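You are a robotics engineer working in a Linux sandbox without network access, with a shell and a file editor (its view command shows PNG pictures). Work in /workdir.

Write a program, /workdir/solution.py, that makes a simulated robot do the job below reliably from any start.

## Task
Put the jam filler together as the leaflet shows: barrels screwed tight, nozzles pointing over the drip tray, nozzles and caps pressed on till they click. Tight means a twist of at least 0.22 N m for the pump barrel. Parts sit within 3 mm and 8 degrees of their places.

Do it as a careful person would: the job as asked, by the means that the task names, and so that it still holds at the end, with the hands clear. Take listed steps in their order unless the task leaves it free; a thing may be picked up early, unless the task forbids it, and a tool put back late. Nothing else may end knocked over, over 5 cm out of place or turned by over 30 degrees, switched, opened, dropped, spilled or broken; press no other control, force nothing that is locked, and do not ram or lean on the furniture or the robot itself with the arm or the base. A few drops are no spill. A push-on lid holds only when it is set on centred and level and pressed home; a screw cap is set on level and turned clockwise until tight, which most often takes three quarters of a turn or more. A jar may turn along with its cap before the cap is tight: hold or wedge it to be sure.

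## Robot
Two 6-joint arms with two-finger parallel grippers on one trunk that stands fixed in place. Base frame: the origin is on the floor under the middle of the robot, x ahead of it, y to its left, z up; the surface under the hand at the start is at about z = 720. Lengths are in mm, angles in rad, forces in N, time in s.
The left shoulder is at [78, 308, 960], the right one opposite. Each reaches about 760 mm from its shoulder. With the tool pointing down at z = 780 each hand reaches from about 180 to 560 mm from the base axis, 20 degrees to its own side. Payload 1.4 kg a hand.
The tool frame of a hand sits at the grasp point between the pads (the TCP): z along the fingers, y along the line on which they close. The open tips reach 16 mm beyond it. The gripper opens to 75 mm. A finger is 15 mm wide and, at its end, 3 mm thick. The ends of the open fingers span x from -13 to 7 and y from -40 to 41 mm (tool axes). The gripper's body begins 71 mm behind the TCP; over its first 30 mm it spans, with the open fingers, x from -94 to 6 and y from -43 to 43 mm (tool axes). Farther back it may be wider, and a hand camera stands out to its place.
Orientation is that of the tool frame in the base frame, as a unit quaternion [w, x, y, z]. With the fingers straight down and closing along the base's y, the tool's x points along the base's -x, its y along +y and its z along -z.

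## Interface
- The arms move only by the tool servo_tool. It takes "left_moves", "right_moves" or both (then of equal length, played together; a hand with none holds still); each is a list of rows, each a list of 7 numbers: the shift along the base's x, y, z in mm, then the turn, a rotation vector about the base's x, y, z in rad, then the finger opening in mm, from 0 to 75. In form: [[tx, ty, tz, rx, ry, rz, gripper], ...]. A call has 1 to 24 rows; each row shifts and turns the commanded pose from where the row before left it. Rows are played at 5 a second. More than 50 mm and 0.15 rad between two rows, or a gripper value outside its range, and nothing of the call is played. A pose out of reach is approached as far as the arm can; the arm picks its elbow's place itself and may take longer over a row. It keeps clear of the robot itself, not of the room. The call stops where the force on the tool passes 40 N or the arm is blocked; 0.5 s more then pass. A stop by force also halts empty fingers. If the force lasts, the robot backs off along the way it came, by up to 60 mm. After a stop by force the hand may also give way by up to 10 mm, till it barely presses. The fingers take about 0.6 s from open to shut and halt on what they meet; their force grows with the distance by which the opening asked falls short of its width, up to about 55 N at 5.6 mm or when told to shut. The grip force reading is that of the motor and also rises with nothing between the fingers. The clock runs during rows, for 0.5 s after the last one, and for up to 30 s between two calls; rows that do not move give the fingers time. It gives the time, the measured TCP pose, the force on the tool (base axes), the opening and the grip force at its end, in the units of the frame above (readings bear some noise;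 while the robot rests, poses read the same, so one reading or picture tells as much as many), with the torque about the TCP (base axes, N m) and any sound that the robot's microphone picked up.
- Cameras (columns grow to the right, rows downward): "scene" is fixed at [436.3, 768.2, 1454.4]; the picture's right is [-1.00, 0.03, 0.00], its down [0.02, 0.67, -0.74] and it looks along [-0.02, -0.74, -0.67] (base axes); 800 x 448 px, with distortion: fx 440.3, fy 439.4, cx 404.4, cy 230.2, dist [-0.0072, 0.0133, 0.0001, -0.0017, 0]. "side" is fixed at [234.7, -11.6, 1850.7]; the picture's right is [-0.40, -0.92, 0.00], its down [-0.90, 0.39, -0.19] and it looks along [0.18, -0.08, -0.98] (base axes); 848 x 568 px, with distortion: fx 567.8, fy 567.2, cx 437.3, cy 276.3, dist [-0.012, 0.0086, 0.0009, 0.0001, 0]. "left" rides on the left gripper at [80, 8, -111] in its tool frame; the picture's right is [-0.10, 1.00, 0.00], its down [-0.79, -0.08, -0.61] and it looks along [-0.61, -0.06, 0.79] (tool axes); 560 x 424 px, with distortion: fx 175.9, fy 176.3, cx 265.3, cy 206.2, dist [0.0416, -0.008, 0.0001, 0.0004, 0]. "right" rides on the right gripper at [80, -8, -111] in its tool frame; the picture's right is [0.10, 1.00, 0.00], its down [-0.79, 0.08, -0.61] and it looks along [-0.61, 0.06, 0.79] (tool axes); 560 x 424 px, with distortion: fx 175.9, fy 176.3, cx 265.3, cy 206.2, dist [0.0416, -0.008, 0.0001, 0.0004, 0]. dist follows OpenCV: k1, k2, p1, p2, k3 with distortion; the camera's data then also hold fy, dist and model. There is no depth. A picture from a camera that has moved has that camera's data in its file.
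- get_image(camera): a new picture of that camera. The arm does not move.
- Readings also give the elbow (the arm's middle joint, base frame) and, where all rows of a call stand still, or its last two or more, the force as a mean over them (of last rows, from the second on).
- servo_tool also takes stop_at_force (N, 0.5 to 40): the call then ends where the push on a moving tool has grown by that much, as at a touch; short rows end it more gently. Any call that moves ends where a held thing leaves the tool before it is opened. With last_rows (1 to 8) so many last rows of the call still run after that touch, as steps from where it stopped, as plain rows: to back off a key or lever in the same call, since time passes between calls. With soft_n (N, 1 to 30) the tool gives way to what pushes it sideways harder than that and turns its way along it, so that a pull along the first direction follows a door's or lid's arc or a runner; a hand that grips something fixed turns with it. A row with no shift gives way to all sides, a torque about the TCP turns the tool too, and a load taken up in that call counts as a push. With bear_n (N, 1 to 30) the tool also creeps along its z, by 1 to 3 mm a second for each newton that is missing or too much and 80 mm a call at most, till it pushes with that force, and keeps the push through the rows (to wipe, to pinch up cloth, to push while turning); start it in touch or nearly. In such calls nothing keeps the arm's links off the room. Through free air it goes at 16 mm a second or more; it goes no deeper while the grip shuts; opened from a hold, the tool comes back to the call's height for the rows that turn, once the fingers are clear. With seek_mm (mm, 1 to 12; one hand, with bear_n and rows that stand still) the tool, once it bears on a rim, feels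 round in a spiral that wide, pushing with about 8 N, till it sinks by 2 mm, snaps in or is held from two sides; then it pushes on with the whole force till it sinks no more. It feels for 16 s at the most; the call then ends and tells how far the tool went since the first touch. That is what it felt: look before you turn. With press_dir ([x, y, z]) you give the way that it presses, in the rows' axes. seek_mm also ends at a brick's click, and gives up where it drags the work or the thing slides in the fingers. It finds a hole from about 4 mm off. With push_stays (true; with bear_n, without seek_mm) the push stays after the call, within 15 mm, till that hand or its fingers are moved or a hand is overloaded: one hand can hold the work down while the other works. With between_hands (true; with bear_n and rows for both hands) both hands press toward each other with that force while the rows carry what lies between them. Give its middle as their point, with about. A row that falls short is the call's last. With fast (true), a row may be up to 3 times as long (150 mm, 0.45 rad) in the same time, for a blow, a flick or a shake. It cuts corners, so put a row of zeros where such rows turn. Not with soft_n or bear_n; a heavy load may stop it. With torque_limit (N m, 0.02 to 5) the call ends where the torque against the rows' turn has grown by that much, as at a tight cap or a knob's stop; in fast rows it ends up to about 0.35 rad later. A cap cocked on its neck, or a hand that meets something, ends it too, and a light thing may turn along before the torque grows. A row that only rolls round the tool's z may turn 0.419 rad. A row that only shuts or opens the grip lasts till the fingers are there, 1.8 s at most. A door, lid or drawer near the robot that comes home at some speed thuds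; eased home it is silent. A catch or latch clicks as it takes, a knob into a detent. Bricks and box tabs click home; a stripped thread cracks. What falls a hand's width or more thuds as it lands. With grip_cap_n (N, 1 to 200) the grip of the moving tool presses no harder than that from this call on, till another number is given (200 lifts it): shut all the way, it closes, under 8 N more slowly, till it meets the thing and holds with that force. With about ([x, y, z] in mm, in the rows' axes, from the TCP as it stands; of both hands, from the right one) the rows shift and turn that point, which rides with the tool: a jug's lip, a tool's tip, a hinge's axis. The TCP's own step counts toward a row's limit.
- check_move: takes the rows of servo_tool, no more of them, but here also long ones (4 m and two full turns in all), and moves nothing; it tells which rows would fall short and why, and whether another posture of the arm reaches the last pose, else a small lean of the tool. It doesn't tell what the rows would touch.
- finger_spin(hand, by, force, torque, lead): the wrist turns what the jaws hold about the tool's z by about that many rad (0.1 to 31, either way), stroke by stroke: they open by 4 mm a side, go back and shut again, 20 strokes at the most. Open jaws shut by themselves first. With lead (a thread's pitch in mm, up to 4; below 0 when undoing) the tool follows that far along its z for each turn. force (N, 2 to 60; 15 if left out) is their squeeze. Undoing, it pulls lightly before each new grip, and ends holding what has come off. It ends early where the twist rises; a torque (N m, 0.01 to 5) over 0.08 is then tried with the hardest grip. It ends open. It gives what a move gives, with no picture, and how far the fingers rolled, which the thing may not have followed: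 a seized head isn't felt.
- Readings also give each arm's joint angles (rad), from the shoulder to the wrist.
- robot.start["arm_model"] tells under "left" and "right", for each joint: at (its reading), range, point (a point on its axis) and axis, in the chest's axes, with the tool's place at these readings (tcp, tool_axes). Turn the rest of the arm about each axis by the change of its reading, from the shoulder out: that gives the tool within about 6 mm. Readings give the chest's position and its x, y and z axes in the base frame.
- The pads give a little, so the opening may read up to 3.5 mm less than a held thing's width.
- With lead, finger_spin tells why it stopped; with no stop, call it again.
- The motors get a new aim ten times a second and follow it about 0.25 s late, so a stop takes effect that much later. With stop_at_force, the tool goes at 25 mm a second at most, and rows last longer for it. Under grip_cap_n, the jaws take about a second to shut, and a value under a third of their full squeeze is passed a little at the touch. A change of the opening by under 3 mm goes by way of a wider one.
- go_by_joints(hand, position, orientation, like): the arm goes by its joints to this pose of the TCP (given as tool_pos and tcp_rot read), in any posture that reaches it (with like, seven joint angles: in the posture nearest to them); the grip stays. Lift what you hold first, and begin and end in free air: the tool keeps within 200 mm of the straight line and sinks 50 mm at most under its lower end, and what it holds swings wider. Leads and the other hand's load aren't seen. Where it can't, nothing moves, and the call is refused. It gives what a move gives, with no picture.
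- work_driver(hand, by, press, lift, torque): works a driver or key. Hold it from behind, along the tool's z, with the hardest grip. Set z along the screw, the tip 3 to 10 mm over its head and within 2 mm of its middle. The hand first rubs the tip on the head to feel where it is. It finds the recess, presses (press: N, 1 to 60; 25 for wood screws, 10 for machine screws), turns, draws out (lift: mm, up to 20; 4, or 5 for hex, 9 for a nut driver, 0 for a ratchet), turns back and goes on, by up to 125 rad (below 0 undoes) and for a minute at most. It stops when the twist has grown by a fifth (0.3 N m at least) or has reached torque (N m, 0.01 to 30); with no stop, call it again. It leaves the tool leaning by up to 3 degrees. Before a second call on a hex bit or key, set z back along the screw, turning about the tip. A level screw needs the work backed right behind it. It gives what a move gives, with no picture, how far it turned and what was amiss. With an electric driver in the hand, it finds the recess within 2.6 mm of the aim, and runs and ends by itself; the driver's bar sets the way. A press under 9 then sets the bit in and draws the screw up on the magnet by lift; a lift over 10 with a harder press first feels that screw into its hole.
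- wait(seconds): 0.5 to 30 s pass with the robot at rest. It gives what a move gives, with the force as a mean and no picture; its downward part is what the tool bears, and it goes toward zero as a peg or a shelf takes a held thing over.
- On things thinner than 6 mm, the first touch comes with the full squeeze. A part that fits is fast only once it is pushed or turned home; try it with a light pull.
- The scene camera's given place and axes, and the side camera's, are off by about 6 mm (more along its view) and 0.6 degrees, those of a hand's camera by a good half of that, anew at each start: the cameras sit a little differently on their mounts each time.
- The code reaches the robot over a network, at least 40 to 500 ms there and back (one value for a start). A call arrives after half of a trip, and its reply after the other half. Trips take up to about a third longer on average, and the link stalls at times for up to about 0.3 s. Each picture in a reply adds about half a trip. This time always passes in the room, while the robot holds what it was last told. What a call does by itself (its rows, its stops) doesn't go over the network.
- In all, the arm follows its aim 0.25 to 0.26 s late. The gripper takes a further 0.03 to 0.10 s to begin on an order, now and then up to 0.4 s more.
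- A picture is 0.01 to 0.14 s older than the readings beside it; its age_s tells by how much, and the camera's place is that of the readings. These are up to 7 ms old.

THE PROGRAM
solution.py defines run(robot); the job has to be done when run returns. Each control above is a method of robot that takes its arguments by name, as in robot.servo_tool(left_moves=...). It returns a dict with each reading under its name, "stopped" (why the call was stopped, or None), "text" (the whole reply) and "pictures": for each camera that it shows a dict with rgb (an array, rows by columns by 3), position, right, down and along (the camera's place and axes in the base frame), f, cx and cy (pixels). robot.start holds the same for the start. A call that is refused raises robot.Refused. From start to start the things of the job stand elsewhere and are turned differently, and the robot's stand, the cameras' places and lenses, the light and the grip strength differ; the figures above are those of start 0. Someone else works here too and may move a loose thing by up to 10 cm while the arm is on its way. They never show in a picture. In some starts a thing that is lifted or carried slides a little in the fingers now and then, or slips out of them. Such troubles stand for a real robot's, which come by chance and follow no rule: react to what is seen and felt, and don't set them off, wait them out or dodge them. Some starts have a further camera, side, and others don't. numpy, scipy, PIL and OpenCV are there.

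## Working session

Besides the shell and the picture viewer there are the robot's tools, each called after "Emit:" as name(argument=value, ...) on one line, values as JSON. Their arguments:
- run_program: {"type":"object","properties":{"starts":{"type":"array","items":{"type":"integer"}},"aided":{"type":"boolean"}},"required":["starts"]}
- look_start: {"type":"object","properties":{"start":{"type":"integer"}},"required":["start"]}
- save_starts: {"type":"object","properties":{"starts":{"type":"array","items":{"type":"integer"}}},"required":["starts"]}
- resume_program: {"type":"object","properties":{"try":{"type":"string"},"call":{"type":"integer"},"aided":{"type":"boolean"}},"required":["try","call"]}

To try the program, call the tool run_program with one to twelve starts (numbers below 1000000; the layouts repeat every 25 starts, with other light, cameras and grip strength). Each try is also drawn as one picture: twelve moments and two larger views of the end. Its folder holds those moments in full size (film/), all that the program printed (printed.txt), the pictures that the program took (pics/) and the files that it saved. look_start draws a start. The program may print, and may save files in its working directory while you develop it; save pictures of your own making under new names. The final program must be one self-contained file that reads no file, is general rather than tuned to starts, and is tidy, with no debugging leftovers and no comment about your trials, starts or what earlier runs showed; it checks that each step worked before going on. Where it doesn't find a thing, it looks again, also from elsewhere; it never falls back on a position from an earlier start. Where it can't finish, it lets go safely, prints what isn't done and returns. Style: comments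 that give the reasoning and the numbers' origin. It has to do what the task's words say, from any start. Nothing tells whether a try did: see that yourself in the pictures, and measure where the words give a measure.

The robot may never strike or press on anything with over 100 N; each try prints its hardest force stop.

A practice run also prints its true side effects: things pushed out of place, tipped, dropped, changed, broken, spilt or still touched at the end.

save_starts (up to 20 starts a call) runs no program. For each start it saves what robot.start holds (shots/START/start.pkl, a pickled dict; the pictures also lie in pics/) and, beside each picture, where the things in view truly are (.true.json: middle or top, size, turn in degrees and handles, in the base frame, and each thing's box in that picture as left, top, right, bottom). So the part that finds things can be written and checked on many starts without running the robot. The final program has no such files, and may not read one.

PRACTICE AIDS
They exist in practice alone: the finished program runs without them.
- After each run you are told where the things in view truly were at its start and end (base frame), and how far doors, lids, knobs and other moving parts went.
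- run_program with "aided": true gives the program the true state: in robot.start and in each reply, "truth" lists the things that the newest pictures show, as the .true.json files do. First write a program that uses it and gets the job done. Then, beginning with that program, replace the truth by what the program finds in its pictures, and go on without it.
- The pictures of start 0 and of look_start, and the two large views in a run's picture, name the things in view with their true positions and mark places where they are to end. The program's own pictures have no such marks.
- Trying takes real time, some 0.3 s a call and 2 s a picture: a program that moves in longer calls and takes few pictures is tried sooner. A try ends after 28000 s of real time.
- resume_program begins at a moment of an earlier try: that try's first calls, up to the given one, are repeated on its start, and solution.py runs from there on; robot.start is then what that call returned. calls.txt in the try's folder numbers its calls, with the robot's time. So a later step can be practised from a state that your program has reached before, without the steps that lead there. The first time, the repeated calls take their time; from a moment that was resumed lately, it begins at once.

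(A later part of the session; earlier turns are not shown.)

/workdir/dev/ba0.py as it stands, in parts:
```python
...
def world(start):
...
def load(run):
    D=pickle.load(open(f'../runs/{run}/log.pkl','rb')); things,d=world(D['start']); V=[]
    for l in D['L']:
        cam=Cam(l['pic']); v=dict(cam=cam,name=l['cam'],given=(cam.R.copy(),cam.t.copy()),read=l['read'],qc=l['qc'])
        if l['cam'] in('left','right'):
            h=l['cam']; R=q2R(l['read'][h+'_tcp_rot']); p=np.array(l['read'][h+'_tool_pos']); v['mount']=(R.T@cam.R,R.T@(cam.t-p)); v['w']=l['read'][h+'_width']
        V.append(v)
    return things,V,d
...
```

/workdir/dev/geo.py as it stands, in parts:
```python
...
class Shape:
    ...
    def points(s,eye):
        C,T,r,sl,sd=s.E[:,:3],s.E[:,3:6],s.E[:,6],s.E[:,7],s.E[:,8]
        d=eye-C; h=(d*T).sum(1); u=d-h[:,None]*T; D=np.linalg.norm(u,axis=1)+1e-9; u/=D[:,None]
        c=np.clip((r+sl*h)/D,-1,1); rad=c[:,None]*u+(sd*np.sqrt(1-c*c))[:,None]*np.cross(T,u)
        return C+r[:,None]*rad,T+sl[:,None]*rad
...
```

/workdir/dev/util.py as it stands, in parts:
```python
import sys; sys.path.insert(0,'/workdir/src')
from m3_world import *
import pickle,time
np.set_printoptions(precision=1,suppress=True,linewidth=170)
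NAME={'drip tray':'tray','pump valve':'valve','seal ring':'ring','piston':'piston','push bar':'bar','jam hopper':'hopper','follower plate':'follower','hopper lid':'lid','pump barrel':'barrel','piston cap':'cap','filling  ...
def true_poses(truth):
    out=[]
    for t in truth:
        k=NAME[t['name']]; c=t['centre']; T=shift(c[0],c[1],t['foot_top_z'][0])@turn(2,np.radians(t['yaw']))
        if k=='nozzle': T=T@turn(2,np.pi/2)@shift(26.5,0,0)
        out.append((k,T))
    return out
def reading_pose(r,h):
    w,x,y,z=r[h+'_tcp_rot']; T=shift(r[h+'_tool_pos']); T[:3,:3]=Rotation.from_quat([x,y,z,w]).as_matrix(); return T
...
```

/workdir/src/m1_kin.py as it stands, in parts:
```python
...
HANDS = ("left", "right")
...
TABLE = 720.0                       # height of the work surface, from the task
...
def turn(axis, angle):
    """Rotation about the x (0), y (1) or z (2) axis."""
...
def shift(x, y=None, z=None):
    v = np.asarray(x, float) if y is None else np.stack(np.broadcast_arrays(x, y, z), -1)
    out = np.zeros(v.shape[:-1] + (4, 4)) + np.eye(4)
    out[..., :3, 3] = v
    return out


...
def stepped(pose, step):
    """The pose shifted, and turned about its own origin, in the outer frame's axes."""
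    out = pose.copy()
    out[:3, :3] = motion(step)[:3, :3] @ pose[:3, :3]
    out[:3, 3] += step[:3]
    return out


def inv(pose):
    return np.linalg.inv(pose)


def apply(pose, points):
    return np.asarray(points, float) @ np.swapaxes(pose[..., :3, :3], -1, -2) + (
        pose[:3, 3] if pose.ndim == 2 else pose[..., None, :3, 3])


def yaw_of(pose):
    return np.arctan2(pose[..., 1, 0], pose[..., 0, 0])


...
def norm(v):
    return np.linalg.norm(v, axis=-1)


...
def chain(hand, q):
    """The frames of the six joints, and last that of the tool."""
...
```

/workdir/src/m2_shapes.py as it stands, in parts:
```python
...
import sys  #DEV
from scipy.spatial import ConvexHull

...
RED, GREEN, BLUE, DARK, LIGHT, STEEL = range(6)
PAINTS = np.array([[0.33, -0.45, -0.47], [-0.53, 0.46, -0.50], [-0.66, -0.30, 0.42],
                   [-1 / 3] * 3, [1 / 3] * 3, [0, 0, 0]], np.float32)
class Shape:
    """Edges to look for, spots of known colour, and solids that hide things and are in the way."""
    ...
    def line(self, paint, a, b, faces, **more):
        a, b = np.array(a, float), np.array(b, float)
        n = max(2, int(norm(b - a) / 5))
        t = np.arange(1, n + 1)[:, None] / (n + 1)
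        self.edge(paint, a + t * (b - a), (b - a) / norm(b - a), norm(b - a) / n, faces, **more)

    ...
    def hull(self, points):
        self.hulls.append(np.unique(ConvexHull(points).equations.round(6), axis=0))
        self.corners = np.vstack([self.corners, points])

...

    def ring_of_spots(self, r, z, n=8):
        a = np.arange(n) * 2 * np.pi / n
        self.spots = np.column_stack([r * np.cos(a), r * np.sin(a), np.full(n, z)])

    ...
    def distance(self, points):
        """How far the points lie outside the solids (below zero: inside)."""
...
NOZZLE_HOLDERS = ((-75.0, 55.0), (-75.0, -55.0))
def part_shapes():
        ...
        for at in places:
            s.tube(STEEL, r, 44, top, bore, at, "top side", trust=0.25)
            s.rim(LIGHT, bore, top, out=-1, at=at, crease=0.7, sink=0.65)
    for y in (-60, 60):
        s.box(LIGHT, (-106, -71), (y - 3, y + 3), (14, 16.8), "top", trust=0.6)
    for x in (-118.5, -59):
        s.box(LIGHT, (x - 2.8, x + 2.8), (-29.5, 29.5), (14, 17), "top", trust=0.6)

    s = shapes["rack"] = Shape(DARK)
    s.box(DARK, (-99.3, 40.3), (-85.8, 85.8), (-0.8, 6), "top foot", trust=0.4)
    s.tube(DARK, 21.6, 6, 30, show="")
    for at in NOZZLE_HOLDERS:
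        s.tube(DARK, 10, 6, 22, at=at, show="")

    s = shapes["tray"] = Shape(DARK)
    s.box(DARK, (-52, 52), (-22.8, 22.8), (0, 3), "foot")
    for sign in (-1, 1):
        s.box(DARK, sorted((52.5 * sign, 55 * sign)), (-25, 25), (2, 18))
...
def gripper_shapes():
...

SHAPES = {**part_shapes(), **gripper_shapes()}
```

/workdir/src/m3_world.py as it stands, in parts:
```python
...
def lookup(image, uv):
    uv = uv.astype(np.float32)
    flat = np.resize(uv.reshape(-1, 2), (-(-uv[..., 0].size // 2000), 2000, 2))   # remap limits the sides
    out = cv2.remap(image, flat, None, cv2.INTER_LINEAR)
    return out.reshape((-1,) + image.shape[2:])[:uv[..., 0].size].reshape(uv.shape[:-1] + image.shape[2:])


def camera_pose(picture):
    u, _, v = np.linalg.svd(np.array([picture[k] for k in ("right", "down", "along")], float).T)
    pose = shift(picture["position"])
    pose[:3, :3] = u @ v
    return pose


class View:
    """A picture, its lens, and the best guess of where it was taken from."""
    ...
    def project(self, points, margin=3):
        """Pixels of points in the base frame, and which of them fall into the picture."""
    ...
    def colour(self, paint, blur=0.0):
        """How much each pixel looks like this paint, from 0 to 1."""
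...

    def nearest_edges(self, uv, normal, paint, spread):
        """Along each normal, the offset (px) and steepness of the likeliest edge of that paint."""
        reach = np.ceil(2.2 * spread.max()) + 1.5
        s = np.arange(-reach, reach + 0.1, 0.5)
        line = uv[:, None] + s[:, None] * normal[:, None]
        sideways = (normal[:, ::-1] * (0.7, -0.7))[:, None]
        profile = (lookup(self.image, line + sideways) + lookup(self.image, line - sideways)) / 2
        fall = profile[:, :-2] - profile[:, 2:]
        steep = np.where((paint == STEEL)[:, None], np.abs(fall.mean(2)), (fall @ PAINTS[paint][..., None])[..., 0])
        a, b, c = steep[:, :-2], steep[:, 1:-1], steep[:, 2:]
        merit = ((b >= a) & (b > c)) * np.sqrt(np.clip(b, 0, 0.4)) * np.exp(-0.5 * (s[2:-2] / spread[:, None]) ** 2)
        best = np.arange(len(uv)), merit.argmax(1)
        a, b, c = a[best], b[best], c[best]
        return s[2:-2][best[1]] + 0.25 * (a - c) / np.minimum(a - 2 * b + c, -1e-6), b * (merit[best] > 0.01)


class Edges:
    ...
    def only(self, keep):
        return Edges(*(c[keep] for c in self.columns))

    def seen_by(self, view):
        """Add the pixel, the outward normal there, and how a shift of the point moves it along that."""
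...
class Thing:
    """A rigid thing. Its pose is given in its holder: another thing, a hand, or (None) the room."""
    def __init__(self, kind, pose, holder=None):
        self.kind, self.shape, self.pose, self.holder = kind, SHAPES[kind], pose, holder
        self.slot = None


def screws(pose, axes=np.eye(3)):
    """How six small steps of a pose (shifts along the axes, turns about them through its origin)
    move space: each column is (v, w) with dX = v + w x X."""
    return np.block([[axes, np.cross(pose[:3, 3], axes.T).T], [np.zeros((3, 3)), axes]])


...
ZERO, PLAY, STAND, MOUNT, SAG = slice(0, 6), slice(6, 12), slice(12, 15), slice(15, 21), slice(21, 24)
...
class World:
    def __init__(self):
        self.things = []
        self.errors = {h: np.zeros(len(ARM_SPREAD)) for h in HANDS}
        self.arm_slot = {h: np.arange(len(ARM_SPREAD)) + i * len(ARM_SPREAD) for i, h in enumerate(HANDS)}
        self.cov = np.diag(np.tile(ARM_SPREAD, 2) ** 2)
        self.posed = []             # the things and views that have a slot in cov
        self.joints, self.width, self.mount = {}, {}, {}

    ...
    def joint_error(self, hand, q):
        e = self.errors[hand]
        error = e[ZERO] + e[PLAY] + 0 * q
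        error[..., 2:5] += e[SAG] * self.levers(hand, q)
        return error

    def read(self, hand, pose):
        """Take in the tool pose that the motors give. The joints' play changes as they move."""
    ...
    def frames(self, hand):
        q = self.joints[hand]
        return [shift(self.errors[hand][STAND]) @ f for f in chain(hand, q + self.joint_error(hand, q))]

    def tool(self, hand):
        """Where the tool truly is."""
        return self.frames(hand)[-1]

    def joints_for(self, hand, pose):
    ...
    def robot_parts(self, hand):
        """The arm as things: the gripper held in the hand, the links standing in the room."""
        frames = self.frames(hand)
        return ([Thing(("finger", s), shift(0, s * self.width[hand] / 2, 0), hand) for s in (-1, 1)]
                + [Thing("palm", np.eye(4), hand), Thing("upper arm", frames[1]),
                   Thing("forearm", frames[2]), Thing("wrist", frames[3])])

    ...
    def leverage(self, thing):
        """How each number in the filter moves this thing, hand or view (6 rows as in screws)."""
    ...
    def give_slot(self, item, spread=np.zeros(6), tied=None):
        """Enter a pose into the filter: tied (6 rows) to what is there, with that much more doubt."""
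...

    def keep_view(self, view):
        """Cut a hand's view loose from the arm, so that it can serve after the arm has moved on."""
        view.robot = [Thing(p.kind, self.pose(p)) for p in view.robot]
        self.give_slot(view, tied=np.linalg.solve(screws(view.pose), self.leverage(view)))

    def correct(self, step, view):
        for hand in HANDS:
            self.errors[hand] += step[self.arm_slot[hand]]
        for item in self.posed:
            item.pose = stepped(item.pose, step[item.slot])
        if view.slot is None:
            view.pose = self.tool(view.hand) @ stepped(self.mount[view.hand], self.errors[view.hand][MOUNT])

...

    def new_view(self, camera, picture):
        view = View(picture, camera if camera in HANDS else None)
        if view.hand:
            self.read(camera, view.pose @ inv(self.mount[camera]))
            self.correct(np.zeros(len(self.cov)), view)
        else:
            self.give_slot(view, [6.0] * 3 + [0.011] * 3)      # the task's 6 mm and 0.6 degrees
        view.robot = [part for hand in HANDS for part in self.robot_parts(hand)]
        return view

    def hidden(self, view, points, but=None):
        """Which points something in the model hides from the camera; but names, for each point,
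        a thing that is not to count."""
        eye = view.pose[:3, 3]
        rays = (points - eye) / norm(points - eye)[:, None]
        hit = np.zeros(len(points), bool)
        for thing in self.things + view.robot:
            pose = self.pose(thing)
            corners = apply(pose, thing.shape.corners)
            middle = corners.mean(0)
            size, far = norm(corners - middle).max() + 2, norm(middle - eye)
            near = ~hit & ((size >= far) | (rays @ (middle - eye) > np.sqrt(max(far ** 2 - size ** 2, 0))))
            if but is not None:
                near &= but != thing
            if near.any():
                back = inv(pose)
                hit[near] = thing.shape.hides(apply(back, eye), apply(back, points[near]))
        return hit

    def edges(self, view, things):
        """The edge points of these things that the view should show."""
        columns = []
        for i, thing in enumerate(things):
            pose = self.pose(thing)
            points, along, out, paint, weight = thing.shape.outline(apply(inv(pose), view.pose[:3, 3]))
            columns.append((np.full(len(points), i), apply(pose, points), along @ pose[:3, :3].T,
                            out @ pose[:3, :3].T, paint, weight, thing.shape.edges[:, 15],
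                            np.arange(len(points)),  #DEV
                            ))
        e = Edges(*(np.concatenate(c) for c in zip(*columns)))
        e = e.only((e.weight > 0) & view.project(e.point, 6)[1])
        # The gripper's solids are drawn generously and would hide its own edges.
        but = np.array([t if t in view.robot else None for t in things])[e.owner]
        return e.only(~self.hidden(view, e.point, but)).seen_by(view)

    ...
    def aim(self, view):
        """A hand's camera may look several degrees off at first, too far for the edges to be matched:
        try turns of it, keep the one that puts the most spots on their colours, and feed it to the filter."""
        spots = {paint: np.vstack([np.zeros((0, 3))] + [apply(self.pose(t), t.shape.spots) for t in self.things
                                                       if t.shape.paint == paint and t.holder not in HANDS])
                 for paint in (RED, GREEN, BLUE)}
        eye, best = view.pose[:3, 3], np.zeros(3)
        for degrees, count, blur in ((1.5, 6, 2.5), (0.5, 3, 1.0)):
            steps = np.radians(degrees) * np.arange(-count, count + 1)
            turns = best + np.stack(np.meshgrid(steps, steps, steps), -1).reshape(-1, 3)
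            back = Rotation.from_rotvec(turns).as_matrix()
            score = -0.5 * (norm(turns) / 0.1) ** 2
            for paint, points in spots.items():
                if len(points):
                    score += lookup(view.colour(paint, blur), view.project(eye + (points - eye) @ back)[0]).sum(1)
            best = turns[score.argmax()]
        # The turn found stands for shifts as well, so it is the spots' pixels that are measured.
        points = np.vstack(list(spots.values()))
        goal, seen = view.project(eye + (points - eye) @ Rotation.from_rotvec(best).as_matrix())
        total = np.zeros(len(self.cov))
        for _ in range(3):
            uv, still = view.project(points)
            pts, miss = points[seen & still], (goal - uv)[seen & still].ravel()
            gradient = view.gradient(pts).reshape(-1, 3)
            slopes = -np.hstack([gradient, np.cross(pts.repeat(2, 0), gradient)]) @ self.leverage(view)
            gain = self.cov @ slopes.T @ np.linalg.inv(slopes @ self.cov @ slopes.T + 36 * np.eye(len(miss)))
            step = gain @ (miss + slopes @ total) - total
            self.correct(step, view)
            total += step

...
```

View /tmp/a.png

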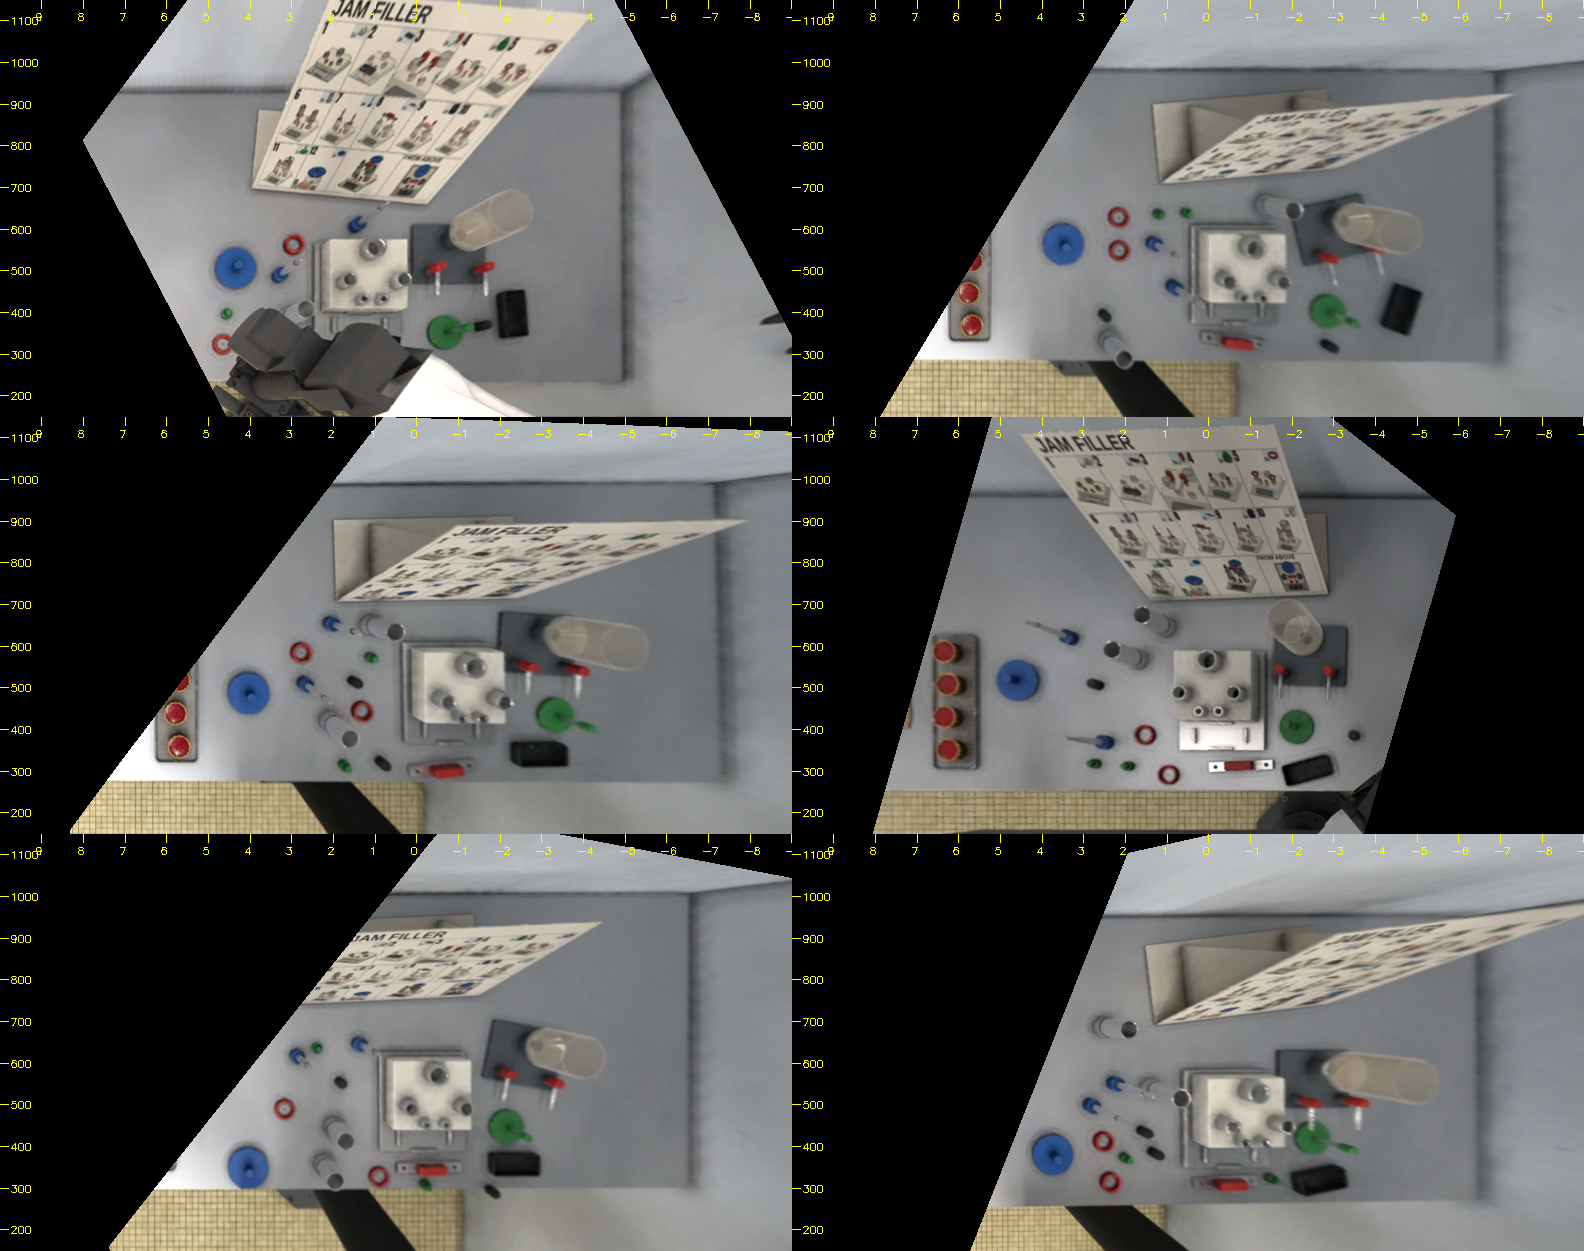

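```bash
cd /workdir/src && python - <<'E'
s=open('m2_shapes.py').read()
s=s.replace('''    s = shapes["rack"] = Shape(DARK)
''','''    # The leaflet is an A3 card that leans back by 28 degrees; its origin is the middle of its foot.
    s = shapes["leaflet"] = Shape(LIGHT)
    s.hull([(x, y, z) for y in (-210, 210) for x, z in ((0, 0), (139, 262), (143, 260), (40, 0))])
    face, slope = np.array([-0.88, 0, 0.47]), np.array([0.47, 0, 0.88])
    s.line(LIGHT, (0, -205, 0), (0, 205, 0), (face, -slope), trust=0.1, crease=0.1)
    for sign in (-1, 1):
        s.line(LIGHT, (0, 210 * sign, 0), (139, 210 * sign, 262), (face, (0, sign, 0)), trust=0.1, crease=0.1)

    s = shapes["rack"] = Shape(RED)         # it is told by the nozzles that stand in it
    s.spots = np.array([(x + a, y + b, 34.0) for x, y in NOZZLE_HOLDERS for a in (-4, 4) for b in (-4, 4)])
''')
s=s.replace('''SHAPES = {**part_shapes(), **gripper_shapes()}''','''SHAPES = {**part_shapes(), **gripper_shapes()}
ROUND = ("valve", "ring", "barrel", "piston", "cap", "hopper", "follower", "lid")''')
s=s.replace('''    def ring_of_spots(''','''    @cached_property
    def ball(self):
        """The middle and radius of a ball round the solids."""
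        middle = (self.corners.min(0) + self.corners.max(0)) / 2
        return middle, norm(self.corners - middle).max() + 2

    def ring_of_spots(''')
s=s.replace("from scipy.spatial import ConvexHull","from functools import cached_property\nfrom scipy.spatial import ConvexHull")
open('m2_shapes.py','w').write(s)
s=open('m3_world.py').read()
s=s.replace('''    def hidden(self, view, points, but=None):
        """Which points something in the model hides from the camera; but names, for each point,
        a thing that is not to count."""''','''    def hidden(self, view, points, screens, but=None):
        """Which points the screens hide from the camera; but names, for each point, a thing that is not to count."""''')
s=s.replace('''        for thing in self.things + view.robot:
            pose = self.pose(thing)
            corners = apply(pose, thing.shape.corners)
            middle = corners.mean(0)
            size, far = norm(corners - middle).max() + 2, norm(middle - eye)
''','''        for thing in screens:
            pose = self.pose(thing)
            middle, size = apply(pose, thing.shape.ball[0]), thing.shape.ball[1]
            far = norm(middle - eye)
''')
s=s.replace('''    def edges(self, view, things):
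        """The edge points of these things that the view should show."""''','''    def edges(self, view, things, alone=False):
        """The edge points of these things that the view should show, with the rest of the room there or not."""''')
s=s.replace('''        return e.only(~self.hidden(view, e.point, but)).seen_by(view)''','''        screens = things if alone else dict.fromkeys(things + self.things + view.robot)
        return e.only(~self.hidden(view, e.point, screens, but)).seen_by(view)''')
s=s.replace('''    def nearest_edges(''','''    def slopes(self, paint):
        """The picture's blurred gradient, in the direction of this paint."""
        if ("slopes", paint) not in self.maps:
            shade = cv2.GaussianBlur(self.image @ PAINTS[LIGHT if paint == STEEL else paint], (0, 0), 0.8)
            self.maps["slopes", paint] = np.dstack([cv2.Sobel(shade, -1, *d, scale=1 / 8) for d in ((1, 0), (0, 1))])
        return self.maps["slopes", paint]

    def nearest_edges(''')
s=s.replace('''    def new_view(self, camera, picture):
        view = View(picture, camera if camera in HANDS else None)
        if view.hand:
            self.read(camera, view.pose @ inv(self.mount[camera]))
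            self.correct(np.zeros(len(self.cov)), view)
        else:
            self.give_slot(view, [6.0] * 3 + [0.011] * 3)      # the task's 6 mm and 0.6 degrees
        view.robot = [part for hand in HANDS for part in self.robot_parts(hand)]
        return view''','''    def new_view(self, camera, picture):
        view = View(picture, camera if camera in HANDS else None)
        if view.hand:
            self.read(camera, view.pose @ inv(self.mount[camera]))
            self.correct(np.zeros(len(self.cov)), view)
        view.robot = [part for hand in HANDS for part in self.robot_parts(hand)]
        if not view.hand:
            if camera not in self.fixed:
                self.fixed[camera] = Thing("camera", view.pose)
                self.give_slot(self.fixed[camera], [6.0] * 3 + [0.011] * 3)     # the task's 6 mm and 0.6 degrees
            view.pose = self.fixed[camera].pose
            self.keep_view(view, self.fixed[camera])
        return view''')
s=s.replace('''    def keep_view(self, view):
        """Cut a hand's view loose from the arm, so that it can serve after the arm has moved on."""
        view.robot = [Thing(p.kind, self.pose(p)) for p in view.robot]
        self.give_slot(view, tied=np.linalg.solve(screws(view.pose), self.leverage(view)))''','''    def keep_view(self, view, camera=None):
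        """Give a view a pose of its own, so that it can serve after the arms have moved on."""
        view.robot = [Thing(p.kind, self.pose(p)) for p in view.robot]
        self.give_slot(view, tied=np.linalg.solve(screws(view.pose), self.leverage(camera or view)))''')
s=s.replace("self.joints, self.width, self.mount = {}, {}, {}","self.joints, self.width, self.mount, self.fixed = {}, {}, {}, {}")
s=s.replace("kind, SHAPES[kind], pose, holder","kind, SHAPES.get(kind), pose, holder")
s=s.replace('''        return self.frames(hand)[-1]
''','''        return self.frames(hand)[-1]
''').replace('''        q = self.joints[hand]
        return [shift(self.errors[hand][STAND]) @ f for f in chain(hand, q + self.joint_error(hand, q))]''','''        q, errors = self.joints[hand], self.errors[hand]
        key = q.tobytes() + errors.tobytes()
        if self.frame_cache.get(hand, (None,))[0] != key:
            self.frame_cache[hand] = key, [shift(errors[STAND]) @ f for f in chain(hand, q + self.joint_error(hand, q))]
        return self.frame_cache[hand][1]''').replace("self.fixed = {}, {}, {}, {}","self.fixed, self.frame_cache = {}, {}, {}, {}, {}")
s=s.replace("if t.shape.paint == paint and t.holder not in HANDS])","if t.shape.paint == paint and t.holder not in HANDS and t.kind != \"rack\"])")
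open('m3_world.py','w').write(s)
E
cat > m4_find.py <<'E'
from m3_world import *  #DEV


# --------------------------------------------------------------------------
# Finding things
# --------------------------------------------------------------------------

COUNT = {"base": 1, "leaflet": 1, "rack": 1, "lid": 1, "follower": 1, "bar": 1, "tray": 1,
         "ring": 2, "piston": 2, "valve": 2, "cap": 2, "barrel": 2}
REACHABLE = (230.0, 830.0, -560.0, 700.0)       # the part of the table that is searched: x from, to, y from, to
GRID = 3.0                                      # mm; about a pixel or two in a view of the whole table


def grid(xs, ys, z=0.0):
    return np.stack(np.meshgrid(xs, ys, [z], indexing="ij"), -1)[:, :, 0]


def on_table(x, y, yaw=0.0):
    return shift(x, y, TABLE) @ turn(2, yaw)


def edge_scores(world, views, thing, offsets, alone=False):
    """The share of the thing's outline that the views show, with the thing shifted by each offset."""
    got, due = np.zeros(len(offsets)), np.full(len(offsets), 6.0)
    for view in views:
        e = world.edges(view, [thing], alone)
        stride = 1 + len(e.point) // 70
        for paint in np.unique(e.paint):
            pick = np.flatnonzero(e.paint == paint)[::stride]
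            uv, seen = view.project(e.point[pick].astype(np.float32) + offsets[:, None].astype(np.float32))
            slope, normal = lookup(view.slopes(paint), uv), e.normal[pick].astype(np.float32)
            across = -(slope[..., 0] * normal[:, 0] + slope[..., 1] * normal[:, 1])
            along = np.abs(slope[..., 0] * normal[:, 1] - slope[..., 1] * normal[:, 0])
            clear = np.clip((np.abs(across) if paint == STEEL else across) - along, 0, None)
            got += (clear / (clear + 0.03)) @ e.weight[pick] * stride
            due += (0.3 + 0.7 * seen) @ e.weight[pick] * stride
    return got / due


def colour_votes(world, views, paint, points):
    """For each point, how much the views that can see it agree that it has this paint."""
    got, due = np.zeros(len(points)), np.full(len(points), 0.1)
    for view in views:
        uv, seen = view.project(points)
        seen[seen] = ~world.hidden(view, points[seen], world.things + view.robot)
        got += lookup(view.colour(paint), uv) * seen
        due += seen
    return got / due


def by_colour(world, views, kind, area, count):
    """Places in the area where the kind's spots have their colour, and its surroundings have not."""
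    shape = SHAPES[kind]
    pad = norm(shape.spots[:, :2]).max() + 20
    places = grid(np.arange(area[0] - pad, area[1] + pad, GRID), np.arange(area[2] - pad, area[3] + pad, GRID),
                  TABLE + shape.spots[0, 2])
    votes = colour_votes(world, views, shape.paint, places.reshape(-1, 3)).reshape(places.shape[:2]).astype(np.float32)
    half = int(pad / GRID)
    cells = grid(*[np.arange(-half, half + 1) * GRID] * 2)
    yaws = [0.0] if kind in ROUND else np.arange(-np.pi, np.pi, np.pi / 24)[::1 if kind == "rack" else 1]
    yaws = yaws if kind in ("rack", "nozzle") or kind in ROUND else yaws[:24]
    scores = []
    for yaw in yaws:
        gap = norm(cells[:, :, None, :2] - apply(turn(2, yaw), shape.spots)[:, :2]).min(2)
        inside, around = gap < GRID, (gap > 15) & (gap < 19)
        scores.append(cv2.filter2D(votes, -1, inside / inside.sum() - 0.7 * around / around.sum()))
    best, which = np.max(scores, 0), np.argmax(scores, 0)
    peaks = np.argwhere((best == cv2.dilate(best, np.ones((9, 9)))) & (best > 0.15))
    peaks = sorted(map(tuple, peaks), key=lambda p: -best[p])
    return [(on_table(*places[p][:2], yaws[which[p]]), best[p]) for p in peaks
            if area[0] <= places[p][0] <= area[1] and area[2] <= places[p][1] <= area[3]][:count]


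def by_edges(world, views, kind, area, count, yaws=(0.0,)):
    """Places in the area where the kind's outline shows. The outline is drawn anew for each 100 mm tile."""
    found = []
    tile = grid(*[np.arange(-16, 17) * GRID] * 2)
    for x in np.arange(area[0] + 48, area[1] + 48, 33 * GRID):
        for y in np.arange(area[2] + 48, area[3] + 48, 33 * GRID):
            near = sorted(views, key=lambda v: norm(v.pose[:3, 3] - (x, y, TABLE)) / v.focal[0]
                          + 9 * ~v.project(np.array([x, y, TABLE]))[1])[:4]
            for yaw in yaws:
                score = edge_scores(world, near, Thing(kind, on_table(x, y, yaw)), tile.reshape(-1, 3), True)
                score = score.reshape(tile.shape[:2])
                for p in map(tuple, np.argwhere(score == cv2.dilate(score, np.ones((11, 11))))):
                    found.append((on_table(x + tile[p][0], y + tile[p][1], yaw), score[p]))
    found.sort(key=lambda f: -f[1])
    return [f for f in found[:20 * count] if not overlaps(world, Thing(kind, f[0]))][:count]


def overlaps(world, thing):
    """Whether the thing would stand in something that is already known."""
    pose = world.pose(thing)
    inner = apply(pose, (thing.shape.corners - thing.shape.ball[0]) * 0.7 + thing.shape.ball[0])
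    for other in world.things:
        back = inv(world.pose(other))
        if other is not thing and other.kind != "room" and other.holder not in HANDS and (
                other.shape.distance(apply(back, inner)).min() < -1
                or norm((back @ pose)[:3, 3]) < 15 and other.kind == thing.kind):
            return True
    return False


def refine(world, views, kind, pose, reach=9.0):
    """The pose near this one whose outline the views show best, and its score."""
    steps = np.linspace(-reach, reach, 13)
    offsets = grid(steps, steps).reshape(-1, 3)
    best = (-1.0, pose)
    for yaw in [0.0] if kind in ROUND else (0.0, -0.04, 0.04, -0.08, 0.08):
        turned = stepped(pose, np.array([0, 0, 0, 0, 0, yaw]))
        score = edge_scores(world, views, Thing(kind, turned), offsets)
        best = max(best, (score.max(), shift(offsets[score.argmax()]) @ turned), key=lambda b: b[0])
    return best


def candidates(world, views, kind, area, count):
    """Likely poses of upright things of this kind in the area, as (score, pose), the best first."""
    if len(SHAPES[kind].spots):
        rough = by_colour(world, views, kind, area, count + 3)
    elif kind in ROUND:
        rough = by_edges(world, views, kind, area, count + 5)
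    else:
        rough = by_edges(world, views, kind, area, count + 2, np.radians([-9, -6, -3, 0, 3, 6, 9]))
    return sorted(((*refine(world, views, kind, pose), s) for pose, s in rough), key=lambda c: -c[0])
E
cd /workdir/dev; sed -i 's/from m3_world import/from m4_find import/' util.py; cat > t3.py <<'E'
from util import *
def start_world(st):
    w=World()
    for h in HANDS:
        T=reading_pose(st,h); w.read(h,T); w.width[h]=75; w.mount[h]=inv(T)@camera_pose(st['pictures'][h])
    return w
def truth_of(st):
    tp=true_poses(st['truth']); hop=[T for k,T in tp if k=='hopper'][0]; noz=[T for k,T in tp if k=='nozzle'][0]
    return tp+[('rack',shift(hop[0,3],hop[1,3],720)@turn(2,yaw_of(noz)))]
def show(kind,C,tp):
    out=''
    for sc,T,s0 in C:
        d=min([norm(T[:2,3]-U[:2,3]) for k,U in tp if k==kind]+[999])
        out+=f' {"*" if d<14 else ""}{sc:.2f}/{s0:.2f}'+(f'({T[0,3]:.0f},{T[1,3]:.0f},{np.degrees(yaw_of(T)):.0f})' if kind in('base','leaflet') else '')
    return kind+out
if __name__=='__main__':
  for s in sys.argv[1:]:
    D=pickle.load(open(f'../runs/008_start{s}/log.pkl','rb')); st=D['start']; w=start_world(st); tp=truth_of(st)
    V=[w.new_view(c,st['pictures'][c]) for c in ('scene','side') if c in st['pictures']]
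    for l in D['L']:
        if l['cam'] in HANDS: break
        for h in HANDS: w.read(h,reading_pose(l['read'],h))
        V.append(w.new_view(l['cam'],l['pic']))
    print('start',s,len(V)); t0=time.time(); out=[]
    for kind in COUNT:
        if kind in('leaflet','barrel'): continue
        out.append(show(kind,candidates(w,V,kind,(400,650,-200,250) if kind=='base' else REACHABLE,COUNT[kind]),tp)+f' [{time.time()-t0:.1f}]')
    print(' | '.join(out))
E
export OMP_NUM_THREADS=1 OPENBLAS_NUM_THREADS=1; python t3.py 25 26 31 32
```

```text
start 25 4
base 0.48/0.42(504,-52,-1) 0.47/0.43(505,-50,1) 0.47/0.48(505,-52,0) [5.9] | rack *0.37/0.61 0.17/0.50 0.16/0.51 0.14/0.56 [8.7] | lid *0.67/0.67 0.17/0.19 0.11/0.19 0.10/0.23 [9.1] | follower *0.39/0.35 0.19/0.23 0.05/0.16 [9.5] | bar 0.32/0.68 0.30/0.68 0.27/0.68 0.27/0.73 [10.7] | tray 0.21/0.43 0.20/0.40 0.12/0.41 0.08/0.40 [12.3] | ring *0.64/0.77 *0.64/0.77 0.31/0.55 0.30/0.54 0.23/0.41 [12.5] | piston *0.42/0.73 *0.36/0.41 0.18/0.59 0.15/0.54 0.10/0.58 [12.7] | valve *0.56/0.82 *0.52/0.71 0.21/0.40 0.16/0.45 0.09/0.33 [12.9] | cap *0.71/0.84 0.35/0.67 0.26/0.69 0.24/0.75 0.22/0.69 [13.1]
start 26 4
base 0.39/0.36(498,-64,3) 0.39/0.35(499,-64,2) 0.39/0.37(499,-64,2) [5.0] | rack 0.34/0.69 0.25/0.64 0.17/0.70 0.09/0.55 [7.8] | lid *0.57/0.66 0.15/0.19 0.11/0.19 0.09/0.18 [8.4] | follower 0.43/0.53 *0.28/0.32 0.06/0.19 0.05/0.17 [8.8] | bar 0.29/0.76 0.28/0.68 0.26/0.69 0.25/0.72 [10.1] | tray 0.52/0.48 0.43/0.42 0.35/0.43 0.31/0.34 [12.2] | ring *0.59/0.71 0.38/0.51 0.35/0.77 0.32/0.67 0.21/0.43 [12.5] | piston *0.39/0.75 0.33/0.31 *0.32/0.69 0.15/0.60 0.11/0.59 [12.8] | valve *0.41/0.61 0.30/0.58 0.21/0.54 0.17/0.58 0.12/0.43 [13.1] | cap *0.59/0.77 *0.56/0.71 0.37/0.70 0.19/0.58 0.14/0.63 [13.3]
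start 31 4
base 0.52/0.43(457,152,2) 0.52/0.46(457,152,1) 0.51/0.52(457,151,0) [6.7] | rack *0.39/0.76 0.18/0.76 0.16/0.44 0.12/0.44 [9.5] | lid *0.62/0.73 0.09/0.24 0.07/0.19 0.03/0.21 [9.9] | follower *0.48/0.68 0.15/0.21 0.12/0.19 0.09/0.19 [10.4] | bar 0.22/0.76 0.19/0.51 0.18/0.68 0.16/0.51 [11.6] | tray *0.67/0.53 *0.54/0.58 0.27/0.50 0.23/0.52 [13.3] | ring *0.61/0.83 *0.61/0.85 0.17/0.28 0.15/0.27 0.13/0.26 [13.5] | piston *0.42/0.77 *0.34/0.73 0.18/0.59 0.16/0.55 0.12/0.60 [13.8] | valve *0.50/0.86 *0.45/0.76 0.24/0.55 0.20/0.68 0.12/0.55 [14.0] | cap *0.55/0.81 0.30/0.68 0.26/0.66 0.25/0.67 0.22/0.65 [14.2]
start 32 4
base 0.53/0.48(474,-36,0) 0.52/0.38(474,-36,-1) 0.52/0.42(475,-36,1) [4.9] | rack *0.53/0.85 0.15/0.85 0.15/0.48 0.08/0.49 [7.7] | lid *0.66/0.66 0.17/0.17 0.17/0.17 0.12/0.18 [8.1] | follower 0.48/0.54 0.14/0.20 0.11/0.19 0.09/0.19 [8.5] | bar 0.69/0.90 0.19/0.62 0.18/0.62 0.17/0.61 [9.7] | tray 0.78/0.57 0.48/0.45 0.41/0.44 0.35/0.37 [11.4] | ring 0.72/0.90 0.69/0.89 0.30/0.55 0.30/0.54 0.29/0.55 [11.6] | piston *0.48/0.86 *0.43/0.84 0.28/0.36 0.17/0.57 0.13/0.57 [11.8] | valve 0.60/0.89 0.60/0.84 0.50/0.40 0.26/0.68 0.16/0.41 [12.1] | cap *0.68/0.70 0.66/0.86 0.34/0.65 0.30/0.77 0.25/0.67 [12.3]
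```

```bash
cd /workdir; ls; wc -l src/*.py dev/*.py; cat src/m1_kin.py
```

```text
dev
pics
runs
shots
solution.py
src
start0
  145 src/m1_kin.py
  306 src/m2_shapes.py
  416 src/m3_world.py
  124 src/m4_find.py
   67 dev/ba0.py
   56 dev/ba1.py
   20 dev/collect.py
   25 dev/err.py
   25 dev/err2.py
   54 dev/fing.py
  142 dev/geo.py
   21 dev/k0.py
   61 dev/kin.py
   36 dev/prof.py
    9 dev/show.py
   28 dev/t1.py
    4 dev/t2.py
   28 dev/t3.py
   55 dev/util.py
 1622 total
import cv2
import numpy as np
from scipy.spatial.transform import Rotation

HANDS = ("left", "right")
UP = np.array([0.0, 0.0, 1.0])
TABLE = 720.0                       # height of the work surface, from the task


# --------------------------------------------------------------------------
# Rigid motions, as 4 x 4 matrices (stacks of them where that saves loops)
# --------------------------------------------------------------------------

def turn(axis, angle):
    """Rotation about the x (0), y (1) or z (2) axis."""
    angle = np.asarray(angle, float)
    i, j = (axis + 1) % 3, (axis + 2) % 3
    out = np.zeros(angle.shape + (4, 4))
    out[..., axis, axis] = out[..., 3, 3] = 1
    out[..., i, i] = out[..., j, j] = np.cos(angle)
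    out[..., j, i] = np.sin(angle)
    out[..., i, j] = -np.sin(angle)
    return out


def shift(x, y=None, z=None):
    v = np.asarray(x, float) if y is None else np.stack(np.broadcast_arrays(x, y, z), -1)
    out = np.zeros(v.shape[:-1] + (4, 4)) + np.eye(4)
    out[..., :3, 3] = v
    return out


def motion(step):
    """The motion of a shift (3 numbers) and a rotation vector (3 more)."""
    out = shift(step[:3])
    out[:3, :3] = cv2.Rodrigues(np.array(step[3:6], float))[0]
    return out


def between(a, b):
    """Shift and rotation vector, in the outer frame's axes, that take pose a to pose b."""
    spin = Rotation.from_matrix(b[..., :3, :3] @ np.swapaxes(a[..., :3, :3], -1, -2))
    return np.concatenate([b[..., :3, 3] - a[..., :3, 3], spin.as_rotvec()], -1)


def stepped(pose, step):
    """The pose shifted, and turned about its own origin, in the outer frame's axes."""
    out = pose.copy()
    out[:3, :3] = motion(step)[:3, :3] @ pose[:3, :3]
    out[:3, 3] += step[:3]
    return out


def inv(pose):
    return np.linalg.inv(pose)


def apply(pose, points):
    return np.asarray(points, float) @ np.swapaxes(pose[..., :3, :3], -1, -2) + (
        pose[:3, 3] if pose.ndim == 2 else pose[..., None, :3, 3])


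def yaw_of(pose):
    return np.arctan2(pose[..., 1, 0], pose[..., 0, 0])


def lean_of(pose):
    return float(np.arccos(np.clip(pose[2, 2], -1, 1)))


def wrap(angle):
    return (angle + np.pi) % (2 * np.pi) - np.pi


def norm(v):
    return np.linalg.norm(v, axis=-1)


DOWN = np.diag([-1.0, 1.0, -1.0, 1.0])


def tool(heading, tilt):
    """Fingers leaning by tilt from straight down toward heading; they close on a level line."""
    return turn(2, heading) @ turn(1, -np.asarray(tilt)) @ DOWN


# --------------------------------------------------------------------------
# Arm kinematics. The lengths and joint ranges are those of robot.start["arm_model"].
# --------------------------------------------------------------------------

SIDE = {"left": 1.0, "right": -1.0}
UPPER, FORE, WRIST = 264.0, (245.0, 60.0), 74.0
WRIST_TO_TCP = np.array([44.0, 0.0, 166.3])
JOINT_LOW = np.array([-2.583, -1.536, 0.035, -1.536, 0.035, -2.059])
JOINT_HIGH = np.array([3.019, 2.059, 3.054, 1.536, 3.107, 2.059])
JOINT_AXES = (2, 1, 1, 1, 0, 2)


def shoulder(hand):
    return np.array([60.0, 300.0 * SIDE[hand], 960.0])


def chain(hand, q):
    """The frames of the six joints, and last that of the tool."""
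    s, q = SIDE[hand], np.asarray(q, float)
    steps = ((shoulder(hand), -s * q[..., 0]), ((20, 0, 0), q[..., 1]),
             ((0, 0, UPPER), q[..., 2] - np.pi / 2), ((FORE[0], 0, FORE[1]), q[..., 3] - np.pi / 2),
             ((0, 0, -WRIST), s * (q[..., 4] - np.pi / 2)), ((0, 0, 0), s * q[..., 5]))
    frames = [np.eye(4)]
    for axis, (offset, angle) in zip(JOINT_AXES, steps):
        frames.append(frames[-1] @ shift(offset) @ turn(axis, angle))
    return frames[1:] + [frames[-1] @ DOWN @ shift(WRIST_TO_TCP)]


def forward(hand, q):
    return chain(hand, q)[-1]


def joint_lines(hand, frames):
    """A point on each joint's axis, and the axis."""
    s = SIDE[hand]
    axes = [f[..., :3, a] * k for f, a, k in zip(frames, JOINT_AXES, (-s, 1, 1, 1, s, s))]
    return np.stack([f[..., :3, 3] for f in frames[:6]], -2), np.stack(axes, -2)


def inverse(hand, pose):
    """Joint angles with the elbow up, and how far (rad) they keep from every limit."""
    s = SIDE[hand]
    wrist = pose[..., :3, 3] - pose[..., :3, :3] @ WRIST_TO_TCP - shoulder(hand)
    swing = np.arctan2(wrist[..., 1], wrist[..., 0])
    m = turn(2, -swing) @ pose @ DOWN
    pitch = np.arctan2(m[..., 0, 2], m[..., 2, 2])
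    u = np.hypot(wrist[..., 0], wrist[..., 1]) - 20 + WRIST * np.sin(pitch)
    z = wrist[..., 2] + WRIST * np.cos(pitch)
    fore = np.hypot(*FORE)
    cos = (u * u + z * z - UPPER ** 2 - fore ** 2) / (2 * UPPER * fore)
    bend = np.arccos(np.clip(cos, -1, 1))
    q2 = np.arctan2(u, z) - np.arctan2(fore * np.sin(bend), UPPER + fore * np.cos(bend))
    q3 = bend + np.arctan2(FORE[1], FORE[0])
    q = np.stack([-s * swing, q2, q3, pitch - q2 - q3 + np.pi,
                  np.pi / 2 - s * np.arcsin(np.clip(m[..., 1, 2], -1, 1)),
                  s * np.arctan2(m[..., 1, 0], m[..., 1, 1])], -1)
    # A nearly straight elbow is a limit too: there small steps of the tool need large ones of the joints.
    room = np.minimum(np.minimum(q - JOINT_LOW, JOINT_HIGH - q).min(-1), bend - 0.2)
    return q, np.where(cos > 1, 0.8 - cos, room)
```

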